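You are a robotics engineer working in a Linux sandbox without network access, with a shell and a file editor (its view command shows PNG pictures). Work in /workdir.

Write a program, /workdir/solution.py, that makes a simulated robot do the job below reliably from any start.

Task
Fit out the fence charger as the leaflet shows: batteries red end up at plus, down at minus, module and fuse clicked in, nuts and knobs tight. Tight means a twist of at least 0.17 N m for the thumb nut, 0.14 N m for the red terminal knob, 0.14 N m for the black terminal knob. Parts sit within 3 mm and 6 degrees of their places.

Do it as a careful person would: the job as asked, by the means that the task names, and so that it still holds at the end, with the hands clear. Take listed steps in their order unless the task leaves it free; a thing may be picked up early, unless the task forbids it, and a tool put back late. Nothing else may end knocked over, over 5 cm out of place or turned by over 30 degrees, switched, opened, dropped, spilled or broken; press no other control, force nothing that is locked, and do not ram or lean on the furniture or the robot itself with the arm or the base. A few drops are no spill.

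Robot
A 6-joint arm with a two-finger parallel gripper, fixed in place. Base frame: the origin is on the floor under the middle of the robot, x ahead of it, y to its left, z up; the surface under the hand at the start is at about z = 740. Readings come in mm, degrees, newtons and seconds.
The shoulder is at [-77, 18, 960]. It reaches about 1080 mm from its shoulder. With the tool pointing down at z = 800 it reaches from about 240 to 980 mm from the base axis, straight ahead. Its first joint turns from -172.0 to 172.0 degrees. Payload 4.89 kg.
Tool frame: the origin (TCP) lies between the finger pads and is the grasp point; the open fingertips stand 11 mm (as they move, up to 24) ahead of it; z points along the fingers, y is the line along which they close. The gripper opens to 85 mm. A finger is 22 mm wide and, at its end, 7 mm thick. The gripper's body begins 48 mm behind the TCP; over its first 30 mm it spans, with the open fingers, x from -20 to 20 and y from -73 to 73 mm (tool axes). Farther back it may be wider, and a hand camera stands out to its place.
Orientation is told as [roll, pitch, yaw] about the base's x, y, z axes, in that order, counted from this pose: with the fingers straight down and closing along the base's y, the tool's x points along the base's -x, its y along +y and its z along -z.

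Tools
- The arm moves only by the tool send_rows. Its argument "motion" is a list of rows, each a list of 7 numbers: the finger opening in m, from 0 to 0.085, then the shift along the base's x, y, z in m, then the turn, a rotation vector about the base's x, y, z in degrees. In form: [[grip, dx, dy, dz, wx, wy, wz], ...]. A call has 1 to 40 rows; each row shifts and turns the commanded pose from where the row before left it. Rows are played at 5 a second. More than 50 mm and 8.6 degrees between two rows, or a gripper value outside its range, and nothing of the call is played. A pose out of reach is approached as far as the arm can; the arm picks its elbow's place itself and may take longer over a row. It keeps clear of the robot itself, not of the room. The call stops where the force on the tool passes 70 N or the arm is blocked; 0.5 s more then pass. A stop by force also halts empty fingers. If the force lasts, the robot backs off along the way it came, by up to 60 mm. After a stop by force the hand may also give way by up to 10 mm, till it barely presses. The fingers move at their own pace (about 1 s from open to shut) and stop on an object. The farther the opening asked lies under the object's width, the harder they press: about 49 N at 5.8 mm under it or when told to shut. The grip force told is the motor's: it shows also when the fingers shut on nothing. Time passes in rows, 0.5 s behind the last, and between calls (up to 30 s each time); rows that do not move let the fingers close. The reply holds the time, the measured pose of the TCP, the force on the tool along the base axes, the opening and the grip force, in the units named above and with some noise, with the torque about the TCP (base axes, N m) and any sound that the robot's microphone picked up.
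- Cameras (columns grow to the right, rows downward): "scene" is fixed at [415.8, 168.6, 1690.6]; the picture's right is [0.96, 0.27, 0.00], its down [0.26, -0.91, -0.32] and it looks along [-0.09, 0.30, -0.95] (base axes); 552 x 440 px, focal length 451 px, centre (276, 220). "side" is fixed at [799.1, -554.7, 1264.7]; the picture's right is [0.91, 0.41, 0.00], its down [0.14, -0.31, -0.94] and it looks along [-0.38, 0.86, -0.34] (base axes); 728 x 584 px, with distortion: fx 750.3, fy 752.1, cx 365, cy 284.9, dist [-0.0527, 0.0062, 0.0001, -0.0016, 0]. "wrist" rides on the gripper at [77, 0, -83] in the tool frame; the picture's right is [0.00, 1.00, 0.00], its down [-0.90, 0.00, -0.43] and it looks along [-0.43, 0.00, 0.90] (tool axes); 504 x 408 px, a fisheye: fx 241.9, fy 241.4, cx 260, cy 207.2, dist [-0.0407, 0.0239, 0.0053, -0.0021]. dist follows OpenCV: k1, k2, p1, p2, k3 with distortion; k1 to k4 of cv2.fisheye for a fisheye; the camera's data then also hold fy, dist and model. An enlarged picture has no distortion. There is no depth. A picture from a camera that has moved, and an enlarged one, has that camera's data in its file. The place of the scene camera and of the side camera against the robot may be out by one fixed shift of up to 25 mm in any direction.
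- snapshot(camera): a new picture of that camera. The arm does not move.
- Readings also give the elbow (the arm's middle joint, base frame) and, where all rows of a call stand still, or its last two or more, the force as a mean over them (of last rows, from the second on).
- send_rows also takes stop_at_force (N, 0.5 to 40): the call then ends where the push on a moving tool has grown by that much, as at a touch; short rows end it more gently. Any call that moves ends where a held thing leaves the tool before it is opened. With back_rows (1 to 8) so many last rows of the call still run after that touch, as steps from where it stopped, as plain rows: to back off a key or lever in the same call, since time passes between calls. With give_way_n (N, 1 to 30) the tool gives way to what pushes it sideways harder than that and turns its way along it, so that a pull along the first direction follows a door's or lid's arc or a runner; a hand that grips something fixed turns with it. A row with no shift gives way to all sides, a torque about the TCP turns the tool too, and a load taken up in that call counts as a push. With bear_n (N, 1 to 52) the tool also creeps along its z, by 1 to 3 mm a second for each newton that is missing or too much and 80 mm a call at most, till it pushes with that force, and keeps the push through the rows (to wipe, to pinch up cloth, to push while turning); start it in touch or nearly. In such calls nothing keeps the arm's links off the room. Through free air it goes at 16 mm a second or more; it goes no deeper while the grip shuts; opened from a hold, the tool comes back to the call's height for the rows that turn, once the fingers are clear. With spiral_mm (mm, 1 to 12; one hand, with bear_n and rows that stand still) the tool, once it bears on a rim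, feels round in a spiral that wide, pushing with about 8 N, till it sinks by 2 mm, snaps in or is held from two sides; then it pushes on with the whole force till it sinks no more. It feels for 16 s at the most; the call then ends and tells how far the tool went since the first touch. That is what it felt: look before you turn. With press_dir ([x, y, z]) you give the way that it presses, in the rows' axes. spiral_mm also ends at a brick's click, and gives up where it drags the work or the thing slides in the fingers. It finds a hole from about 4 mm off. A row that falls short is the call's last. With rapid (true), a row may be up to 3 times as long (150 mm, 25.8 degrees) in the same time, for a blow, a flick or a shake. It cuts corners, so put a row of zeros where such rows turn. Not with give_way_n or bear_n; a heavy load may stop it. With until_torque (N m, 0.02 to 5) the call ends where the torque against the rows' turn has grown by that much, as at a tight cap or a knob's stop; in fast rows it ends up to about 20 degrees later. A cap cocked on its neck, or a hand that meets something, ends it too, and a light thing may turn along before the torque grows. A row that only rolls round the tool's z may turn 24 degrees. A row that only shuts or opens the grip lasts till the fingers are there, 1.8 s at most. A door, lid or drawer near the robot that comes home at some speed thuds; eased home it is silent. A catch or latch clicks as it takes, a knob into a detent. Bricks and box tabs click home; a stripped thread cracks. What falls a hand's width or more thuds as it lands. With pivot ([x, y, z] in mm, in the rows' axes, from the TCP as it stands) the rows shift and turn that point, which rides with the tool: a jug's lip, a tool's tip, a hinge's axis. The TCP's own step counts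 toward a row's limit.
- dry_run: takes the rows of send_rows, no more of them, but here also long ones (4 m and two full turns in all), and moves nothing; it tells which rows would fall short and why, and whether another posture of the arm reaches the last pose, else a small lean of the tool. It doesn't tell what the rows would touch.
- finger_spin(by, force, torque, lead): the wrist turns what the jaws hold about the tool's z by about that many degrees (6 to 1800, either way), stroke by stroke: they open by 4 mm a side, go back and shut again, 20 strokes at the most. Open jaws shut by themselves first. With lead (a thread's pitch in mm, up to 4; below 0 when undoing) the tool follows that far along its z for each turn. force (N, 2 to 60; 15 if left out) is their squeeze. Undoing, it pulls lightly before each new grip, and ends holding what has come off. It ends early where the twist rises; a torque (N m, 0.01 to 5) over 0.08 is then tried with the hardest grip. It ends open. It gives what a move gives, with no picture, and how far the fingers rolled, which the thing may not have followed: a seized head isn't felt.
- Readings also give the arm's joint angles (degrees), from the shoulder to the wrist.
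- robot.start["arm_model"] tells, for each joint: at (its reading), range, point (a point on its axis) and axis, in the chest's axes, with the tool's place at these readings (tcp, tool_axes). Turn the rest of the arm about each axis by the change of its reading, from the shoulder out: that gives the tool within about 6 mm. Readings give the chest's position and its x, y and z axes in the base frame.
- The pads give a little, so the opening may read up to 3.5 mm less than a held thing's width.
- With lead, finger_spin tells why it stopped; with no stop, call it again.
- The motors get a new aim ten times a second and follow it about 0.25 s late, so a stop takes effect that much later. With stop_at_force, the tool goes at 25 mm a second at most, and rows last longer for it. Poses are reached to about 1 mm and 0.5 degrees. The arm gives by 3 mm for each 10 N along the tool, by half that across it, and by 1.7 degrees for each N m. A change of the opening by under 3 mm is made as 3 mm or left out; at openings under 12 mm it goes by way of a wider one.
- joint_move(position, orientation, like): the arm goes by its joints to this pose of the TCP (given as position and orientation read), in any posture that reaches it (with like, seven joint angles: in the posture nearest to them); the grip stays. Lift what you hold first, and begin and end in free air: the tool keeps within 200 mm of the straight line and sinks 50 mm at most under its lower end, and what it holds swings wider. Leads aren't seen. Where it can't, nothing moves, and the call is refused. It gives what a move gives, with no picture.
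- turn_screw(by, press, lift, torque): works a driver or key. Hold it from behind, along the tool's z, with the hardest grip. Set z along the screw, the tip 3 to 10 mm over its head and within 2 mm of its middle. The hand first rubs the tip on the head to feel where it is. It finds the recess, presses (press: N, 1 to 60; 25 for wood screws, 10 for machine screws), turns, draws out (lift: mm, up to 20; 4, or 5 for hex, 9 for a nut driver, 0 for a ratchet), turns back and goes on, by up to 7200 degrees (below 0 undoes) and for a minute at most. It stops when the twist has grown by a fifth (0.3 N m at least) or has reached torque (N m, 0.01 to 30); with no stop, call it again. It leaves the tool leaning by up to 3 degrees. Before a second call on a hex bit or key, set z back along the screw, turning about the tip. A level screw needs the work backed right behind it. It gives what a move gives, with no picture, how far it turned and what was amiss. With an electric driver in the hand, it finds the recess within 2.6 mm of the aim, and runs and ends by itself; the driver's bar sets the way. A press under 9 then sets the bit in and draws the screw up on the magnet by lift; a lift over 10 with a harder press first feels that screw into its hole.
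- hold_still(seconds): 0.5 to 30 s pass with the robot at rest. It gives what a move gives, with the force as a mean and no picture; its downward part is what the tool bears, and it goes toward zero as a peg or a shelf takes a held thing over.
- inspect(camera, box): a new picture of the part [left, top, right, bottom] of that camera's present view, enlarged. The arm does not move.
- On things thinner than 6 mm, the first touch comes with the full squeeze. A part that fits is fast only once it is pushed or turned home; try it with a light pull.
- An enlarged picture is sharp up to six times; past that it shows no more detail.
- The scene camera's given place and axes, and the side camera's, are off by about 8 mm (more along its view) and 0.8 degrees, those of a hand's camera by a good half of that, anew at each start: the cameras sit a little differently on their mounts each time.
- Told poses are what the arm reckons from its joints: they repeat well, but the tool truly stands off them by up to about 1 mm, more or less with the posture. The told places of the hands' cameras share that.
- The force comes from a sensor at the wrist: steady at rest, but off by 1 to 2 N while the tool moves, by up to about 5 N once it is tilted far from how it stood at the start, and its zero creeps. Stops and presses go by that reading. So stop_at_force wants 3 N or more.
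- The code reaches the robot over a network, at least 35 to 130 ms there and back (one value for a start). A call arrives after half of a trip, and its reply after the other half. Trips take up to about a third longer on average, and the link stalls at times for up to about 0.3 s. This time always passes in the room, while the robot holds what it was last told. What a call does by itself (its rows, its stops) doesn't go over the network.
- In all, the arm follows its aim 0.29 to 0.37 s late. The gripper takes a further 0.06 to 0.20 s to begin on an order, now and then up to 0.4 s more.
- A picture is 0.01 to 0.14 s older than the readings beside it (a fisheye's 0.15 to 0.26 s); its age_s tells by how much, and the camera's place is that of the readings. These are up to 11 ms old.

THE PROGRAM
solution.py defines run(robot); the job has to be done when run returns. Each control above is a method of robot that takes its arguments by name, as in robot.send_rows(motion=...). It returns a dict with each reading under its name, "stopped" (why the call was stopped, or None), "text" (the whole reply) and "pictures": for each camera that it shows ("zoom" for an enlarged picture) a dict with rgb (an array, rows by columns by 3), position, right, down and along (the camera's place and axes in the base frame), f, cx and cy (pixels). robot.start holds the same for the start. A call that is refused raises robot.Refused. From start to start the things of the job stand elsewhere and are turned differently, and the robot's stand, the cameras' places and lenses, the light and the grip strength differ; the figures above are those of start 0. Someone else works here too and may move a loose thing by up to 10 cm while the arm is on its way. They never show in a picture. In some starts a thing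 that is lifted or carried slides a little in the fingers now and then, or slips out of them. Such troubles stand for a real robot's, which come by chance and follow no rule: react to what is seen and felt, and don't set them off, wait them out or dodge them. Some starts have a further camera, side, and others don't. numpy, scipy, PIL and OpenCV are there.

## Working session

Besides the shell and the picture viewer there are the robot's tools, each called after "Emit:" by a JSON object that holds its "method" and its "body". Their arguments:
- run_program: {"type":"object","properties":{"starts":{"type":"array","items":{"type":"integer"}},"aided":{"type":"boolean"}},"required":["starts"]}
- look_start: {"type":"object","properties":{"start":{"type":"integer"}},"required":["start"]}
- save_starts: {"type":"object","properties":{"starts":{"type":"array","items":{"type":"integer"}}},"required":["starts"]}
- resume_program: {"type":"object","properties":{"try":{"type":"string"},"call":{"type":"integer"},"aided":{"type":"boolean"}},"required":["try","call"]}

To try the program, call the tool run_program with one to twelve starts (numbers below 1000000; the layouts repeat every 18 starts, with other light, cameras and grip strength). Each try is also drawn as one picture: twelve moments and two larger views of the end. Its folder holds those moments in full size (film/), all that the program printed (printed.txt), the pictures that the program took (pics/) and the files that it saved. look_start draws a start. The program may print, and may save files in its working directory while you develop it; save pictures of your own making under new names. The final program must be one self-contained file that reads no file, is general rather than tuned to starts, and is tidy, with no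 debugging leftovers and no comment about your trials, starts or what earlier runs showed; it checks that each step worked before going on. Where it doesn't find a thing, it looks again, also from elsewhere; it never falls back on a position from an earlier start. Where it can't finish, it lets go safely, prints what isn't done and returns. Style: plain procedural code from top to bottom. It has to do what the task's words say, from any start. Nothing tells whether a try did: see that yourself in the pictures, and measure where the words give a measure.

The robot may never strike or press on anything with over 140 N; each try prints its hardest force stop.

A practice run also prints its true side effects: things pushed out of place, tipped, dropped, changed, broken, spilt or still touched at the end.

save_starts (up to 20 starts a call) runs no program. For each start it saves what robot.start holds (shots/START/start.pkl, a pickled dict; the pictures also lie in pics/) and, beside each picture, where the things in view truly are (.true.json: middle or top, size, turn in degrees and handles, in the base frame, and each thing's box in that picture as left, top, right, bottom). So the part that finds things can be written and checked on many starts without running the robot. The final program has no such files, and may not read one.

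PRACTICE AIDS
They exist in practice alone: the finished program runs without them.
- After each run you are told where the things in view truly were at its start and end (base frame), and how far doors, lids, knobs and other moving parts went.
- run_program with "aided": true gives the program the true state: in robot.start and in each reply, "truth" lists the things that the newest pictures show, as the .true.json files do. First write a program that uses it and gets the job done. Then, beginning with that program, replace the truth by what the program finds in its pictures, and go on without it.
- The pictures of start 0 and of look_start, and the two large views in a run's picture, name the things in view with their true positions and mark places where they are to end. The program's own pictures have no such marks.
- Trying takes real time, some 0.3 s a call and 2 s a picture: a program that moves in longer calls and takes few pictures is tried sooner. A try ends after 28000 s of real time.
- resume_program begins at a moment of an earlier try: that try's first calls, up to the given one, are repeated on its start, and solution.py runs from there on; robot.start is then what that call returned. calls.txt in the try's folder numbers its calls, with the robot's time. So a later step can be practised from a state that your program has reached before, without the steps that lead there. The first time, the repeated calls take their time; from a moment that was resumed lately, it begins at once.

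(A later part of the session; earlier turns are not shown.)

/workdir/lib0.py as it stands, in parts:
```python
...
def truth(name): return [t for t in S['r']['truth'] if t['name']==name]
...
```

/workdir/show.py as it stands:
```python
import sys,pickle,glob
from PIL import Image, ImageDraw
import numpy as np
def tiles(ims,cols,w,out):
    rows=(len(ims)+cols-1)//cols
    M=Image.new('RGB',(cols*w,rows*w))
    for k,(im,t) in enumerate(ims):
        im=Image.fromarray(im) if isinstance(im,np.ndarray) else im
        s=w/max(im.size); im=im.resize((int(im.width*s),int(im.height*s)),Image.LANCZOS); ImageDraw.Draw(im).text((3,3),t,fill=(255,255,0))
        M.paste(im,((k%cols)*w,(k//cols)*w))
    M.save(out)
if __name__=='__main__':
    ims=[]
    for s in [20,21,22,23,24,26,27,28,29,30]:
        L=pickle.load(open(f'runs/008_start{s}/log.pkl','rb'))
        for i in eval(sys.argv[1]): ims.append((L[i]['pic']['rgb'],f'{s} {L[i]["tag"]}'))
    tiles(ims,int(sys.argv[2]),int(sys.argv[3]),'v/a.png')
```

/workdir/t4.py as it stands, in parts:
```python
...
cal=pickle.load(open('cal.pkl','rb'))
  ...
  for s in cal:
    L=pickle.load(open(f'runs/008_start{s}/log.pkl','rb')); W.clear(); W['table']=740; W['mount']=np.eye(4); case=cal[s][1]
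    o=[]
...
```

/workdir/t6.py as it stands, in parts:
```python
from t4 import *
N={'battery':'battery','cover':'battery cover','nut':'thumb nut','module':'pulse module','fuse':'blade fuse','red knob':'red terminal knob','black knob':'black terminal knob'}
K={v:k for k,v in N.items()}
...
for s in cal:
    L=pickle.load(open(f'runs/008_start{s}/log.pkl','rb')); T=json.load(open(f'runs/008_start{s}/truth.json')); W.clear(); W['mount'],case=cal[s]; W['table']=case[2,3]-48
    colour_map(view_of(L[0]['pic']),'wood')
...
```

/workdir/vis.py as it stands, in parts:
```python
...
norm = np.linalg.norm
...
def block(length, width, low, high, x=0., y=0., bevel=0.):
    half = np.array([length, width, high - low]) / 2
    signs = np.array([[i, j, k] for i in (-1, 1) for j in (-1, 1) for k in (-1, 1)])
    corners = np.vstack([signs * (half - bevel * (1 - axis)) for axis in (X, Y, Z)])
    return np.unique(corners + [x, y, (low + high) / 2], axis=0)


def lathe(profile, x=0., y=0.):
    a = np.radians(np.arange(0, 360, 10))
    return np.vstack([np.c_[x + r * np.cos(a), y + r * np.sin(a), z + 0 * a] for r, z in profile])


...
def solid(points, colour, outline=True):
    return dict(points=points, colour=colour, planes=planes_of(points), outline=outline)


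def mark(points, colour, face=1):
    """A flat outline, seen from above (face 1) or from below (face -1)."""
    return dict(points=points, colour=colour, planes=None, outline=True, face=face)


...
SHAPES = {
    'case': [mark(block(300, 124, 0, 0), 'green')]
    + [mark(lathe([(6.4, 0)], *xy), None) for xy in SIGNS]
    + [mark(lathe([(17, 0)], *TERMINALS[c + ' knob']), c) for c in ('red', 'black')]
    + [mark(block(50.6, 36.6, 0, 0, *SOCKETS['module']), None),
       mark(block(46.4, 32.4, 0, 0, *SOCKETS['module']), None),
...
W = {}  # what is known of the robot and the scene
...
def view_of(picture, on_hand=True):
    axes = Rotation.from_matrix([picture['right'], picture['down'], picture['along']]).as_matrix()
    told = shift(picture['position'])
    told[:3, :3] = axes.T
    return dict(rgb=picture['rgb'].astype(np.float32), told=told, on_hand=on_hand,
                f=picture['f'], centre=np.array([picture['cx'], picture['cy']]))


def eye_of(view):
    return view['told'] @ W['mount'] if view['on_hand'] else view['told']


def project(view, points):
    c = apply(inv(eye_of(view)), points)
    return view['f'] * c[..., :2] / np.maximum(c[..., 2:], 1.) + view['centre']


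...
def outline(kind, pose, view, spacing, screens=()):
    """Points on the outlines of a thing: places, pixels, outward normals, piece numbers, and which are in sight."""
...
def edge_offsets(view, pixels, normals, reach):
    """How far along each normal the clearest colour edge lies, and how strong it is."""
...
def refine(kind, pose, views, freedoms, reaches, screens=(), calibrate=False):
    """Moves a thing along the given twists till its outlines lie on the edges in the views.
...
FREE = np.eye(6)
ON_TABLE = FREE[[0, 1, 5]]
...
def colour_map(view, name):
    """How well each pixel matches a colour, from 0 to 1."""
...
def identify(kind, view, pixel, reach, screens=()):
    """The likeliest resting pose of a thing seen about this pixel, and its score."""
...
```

View /workdir/v/a.png

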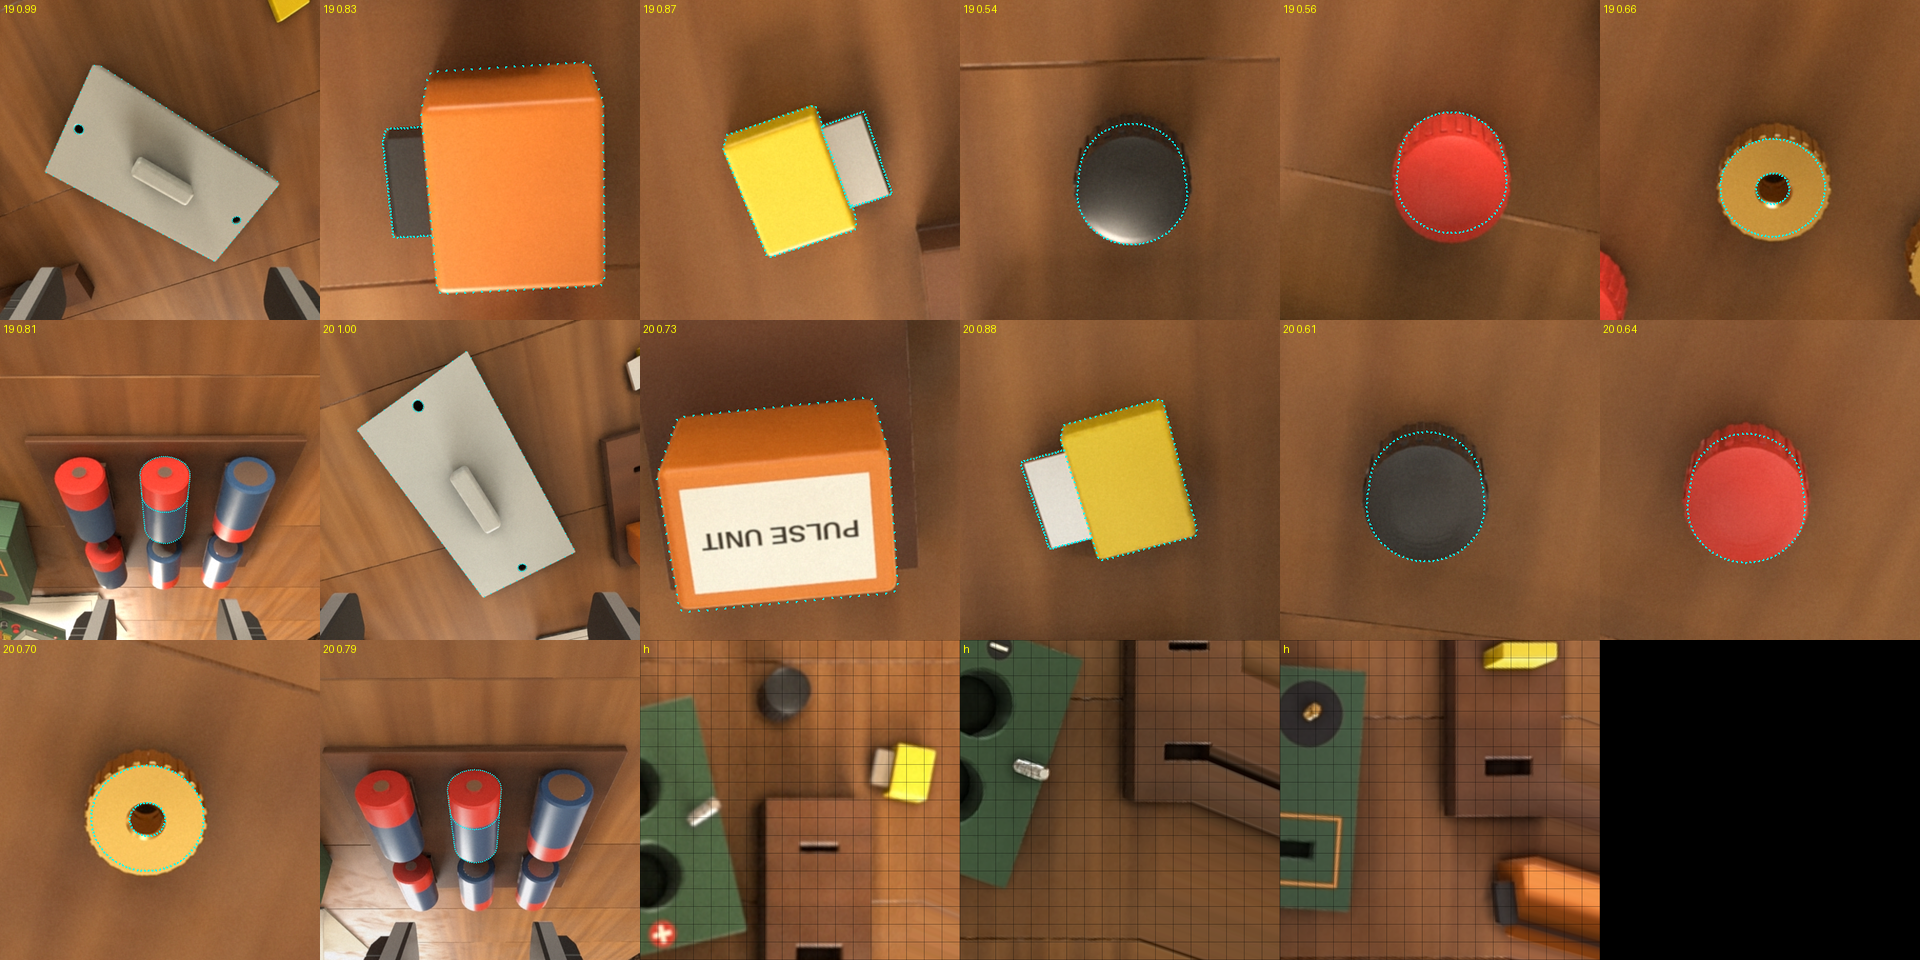

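```bash
cd /workdir; python3 - <<'E'
import pickle
from show import tiles
A=pickle.load(open('runs/007_start0/log.pkl','rb')); B=pickle.load(open('runs/005_start0/log.pkl','rb')); C=pickle.load(open('runs/004_start0/log.pkl','rb'))
tiles([(A[i]['pic']['rgb'],f'7-{i}') for i in (7,8,9,1,4)]+[(B[i]['pic']['rgb'],f'5-{i}') for i in (8,9,10,2)]+[(C[i]['pic']['rgb'],f'4-{i}') for i in (1,3,5)],4,450,'v/a.png')
E
```

```text
(no output)
```

View /workdir/v/a.png

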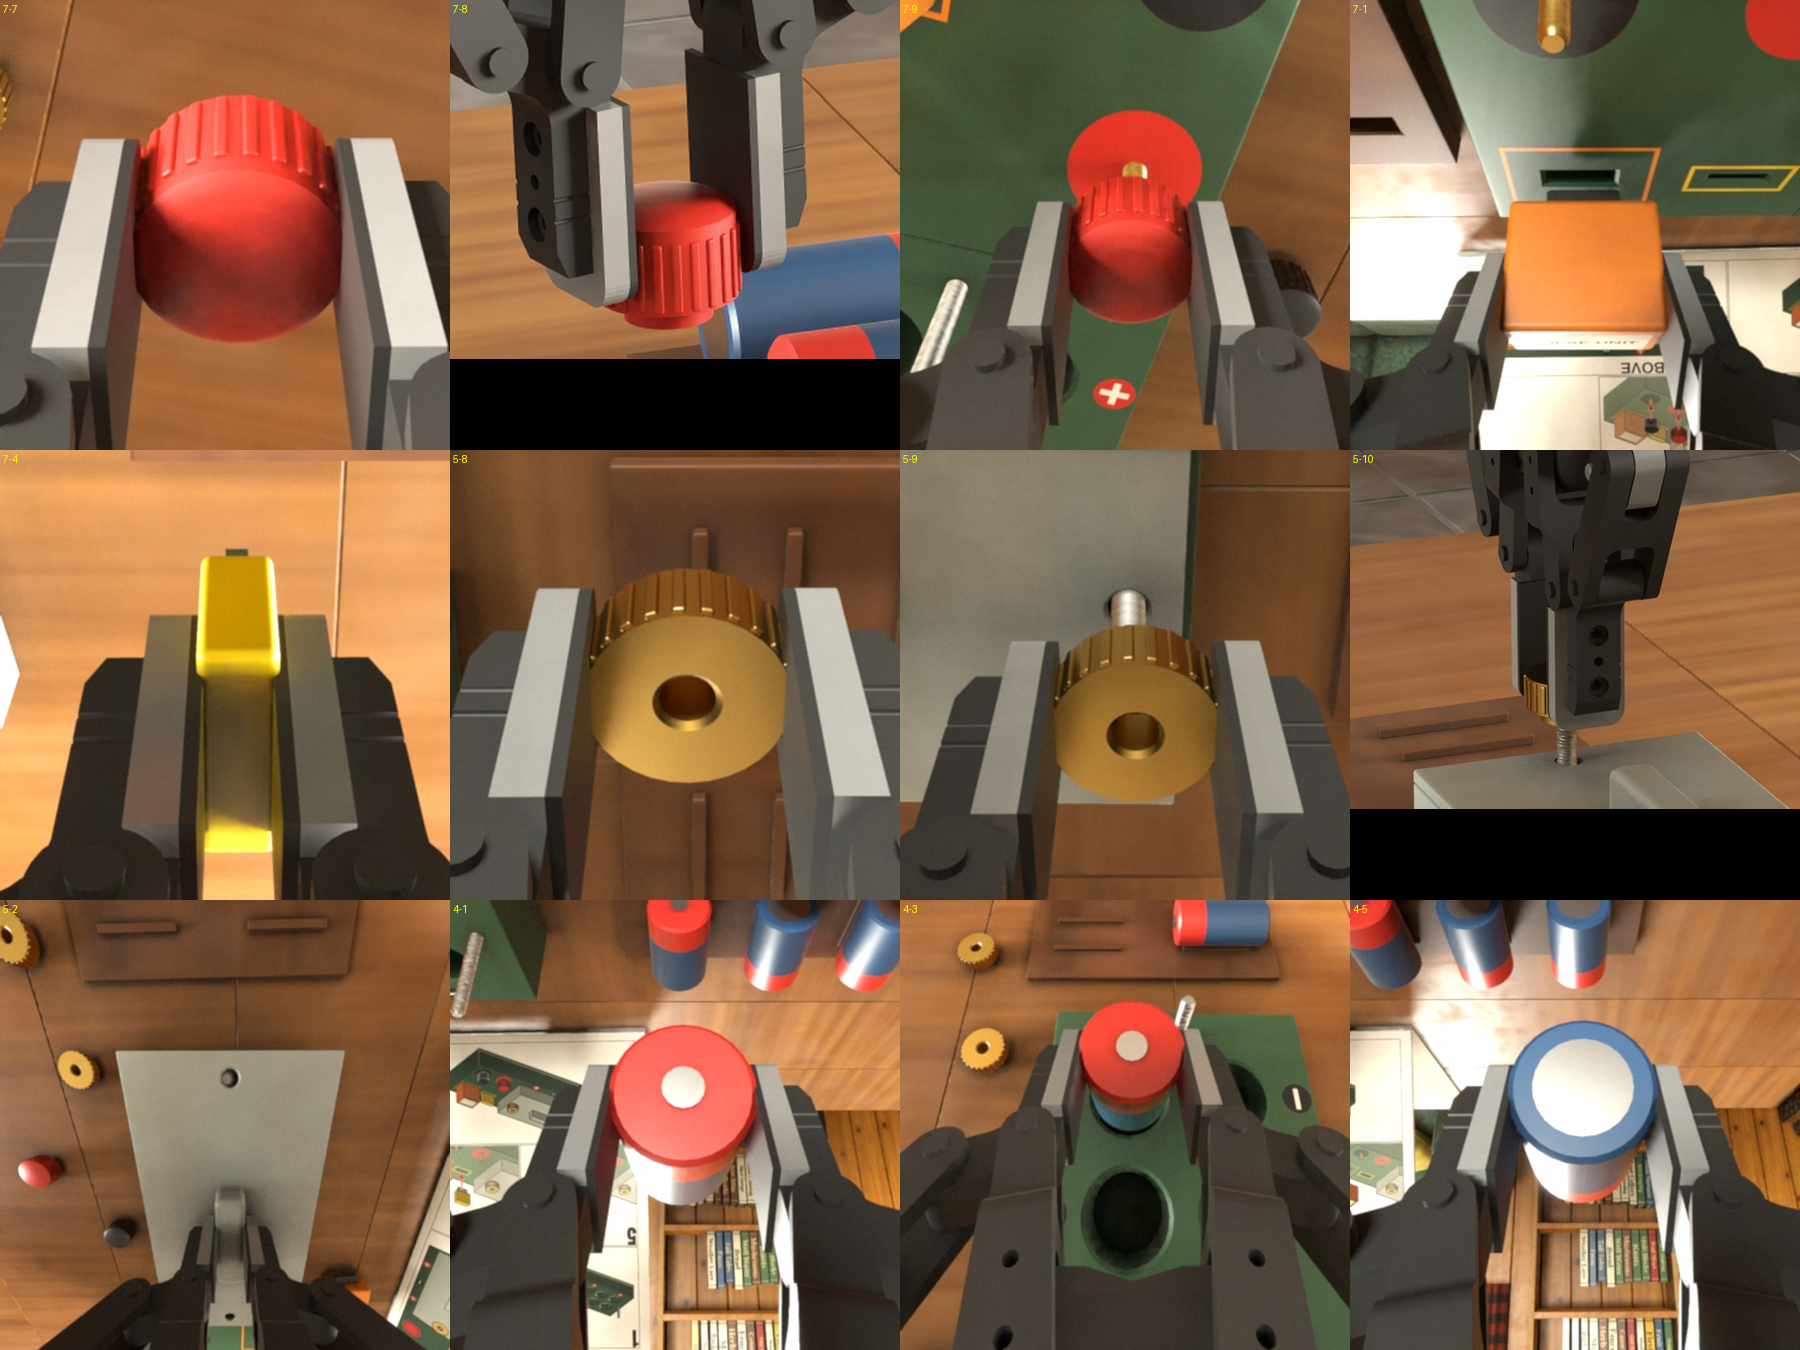

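```bash
cd /workdir; cat > t7.py <<'E'
from t4 import *
from scipy.optimize import least_squares
N={'battery':'battery','nut':'thumb nut','module':'pulse module','fuse':'blade fuse','red knob':'red terminal knob','black knob':'black terminal knob'}
K={v:k for k,v in N.items()}
def knob(c): return lambda p:[solid(lathe([(p[0],4.2),(p[0],16.5),(p[1],p[2]),(8,21),(3,21.9)]),c),solid(lathe([(9,0),(9,4.2)]),c,False)]
M={'nut':(lambda p:[solid(lathe([(11.5,4),(11.5,14)]),'brass',False),mark(lathe([(p[0],14)]),'brass'),mark(lathe([(p[1],14)]),None)],[12.4,3.9]),
 'red knob':(knob('red'),[13.1,12.5,19.3]),'black knob':(knob('black'),[13.1,12.5,19.3]),
 'module':(lambda p:[solid(block(p[0],p[1],29-p[2]/2,29+p[2]/2,bevel=p[3]),'orange'),solid(block(p[4],8,p[5],10,bevel=.3),'black')],[44,30,38,.9,24,0]),
 'fuse':(lambda p:[solid(block(p[0],p[1],21-p[2]/2,21+p[2]/2,bevel=p[3]),'yellow'),solid(block(p[4],2.5,p[5],10),'grey')],[29,9,22,.6,20,0]),
 'battery':(lambda p:[solid(lathe([(p[0]-p[2],0),(p[0],p[2]),(p[0],p[1])]),'blue'),solid(lathe([(p[0],p[1]),(p[0],p[3]-p[2]),(p[0]-p[2],p[3])]),'red'),mark(lathe([(p[4],61.5)]),None),mark(lathe([(p[5],0)]),None,-1)],[16.5,40.5,.6,60,4.7,11])}
for k,(f,p) in M.items(): SHAPES[k]=f(p)
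D={}
for s in cal:
    L=pickle.load(open(f'runs/008_start{s}/log.pkl','rb')); T=json.load(open(f'runs/008_start{s}/truth.json')); W.clear(); W['mount'],case=cal[s]; W['table']=case[2,3]-48
    colour_map(view_of(L[0]['pic']),'wood')
    for l in L[9:]:
        kind=K[l['tag']]; v=view_of(l['pic']); v['told']=eye_of(v); v['on_hand']=False
        ts=sorted([t for t in T if t['name']==l['tag']],key=lambda t:norm(project(v,np.array(t['centre']))-252))
        for t in ts[:3 if kind=='battery' else 1]:
            if kind=='battery' and t['centre'] not in [x['centre'] for x in T if x['name']=='battery'][:3]: continue
            p,sc=identify(kind,v,project(v,np.array(t['centre'])),6); D.setdefault(kind,[]).append([v,p])
for k,(f,p0) in M.items():
    p=np.array(p0,float)
    def cost(p):
        SHAPES[k]=f(p); e=[]
        for v,q in D[k]:
            q,_=refine(k,q,[v],ON_TABLE,(3,)); _,u,n,_,seen=outline(k,q,v,5); o,st=edge_offsets(v,u[seen],n[seen],3); e.append(np.mean(np.log1p((o/.7)**2)))
        return np.mean(e)
    c=cost(p)
    for st in (.3,.3,.15,.15,.07):
        for i in range(len(p)):
            for d in (st,-st):
                q=p.copy(); q[i]+=d; cq=cost(q)
                if cq<c-1e-3: p,c=q,cq; break
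    cost(p); r=[refine(k,q,[v],FREE[[0,1,2,5]],(3,3,2)) for v,q in D[k]]
    print(k,p.round(2),round(c,2),np.round([a[0][2,3]-q[2,3] for a,(v,q) in zip(r,D[k])],1)[:14],np.round(np.mean([a[1] for a in r]),2))
E
time python3 t7.py
```

```text
nut [12.25  4.2 ] 0.52 [0.9 0.2 0.2 0.4 0.6 0.6 0.9 0.5 0.5 0.9 0.2] 0.92
red knob [13.33 12.57 19.6 ] 0.57 [ 0.6 -1.5 -0.  -1.2  0.3 -1.1  0.4 -0.5 -0.1  0.2  0. ] 0.91
black knob [13.25 12.65 19.45] 0.48 [ 0.2 -0.5 -0.1  0.4  0.2 -0.5 -0.5 -0.4 -0.1  0.1 -0.7] 0.86
module [43.85 29.7  37.92  1.12 24.3   0.15] 0.2 [ 0.8 -0.2  0.2  0.1 -0.3 -0.1  0.4  0.4  0.2 -0.5  0.3] 0.97
fuse [29.    8.93 21.92  0.75 20.08  0.6 ] 0.32 [ 0.   0.1 -1.7  0.2 -0.3 -0.3  0.5  0.6 -0.2  0.2 -0.3] 0.96
battery [16.58 41.47  0.98 59.55  4.63 11.  ] 0.24 [-0.2  0.   0.6  1.2 -0.4 -0.2 -0.2  0.4 -0.3  0.   0.5  0.7  0.3  0.5] 0.98
real	0m10.600s
user	0m10.107s
sys	0m0.675s
```

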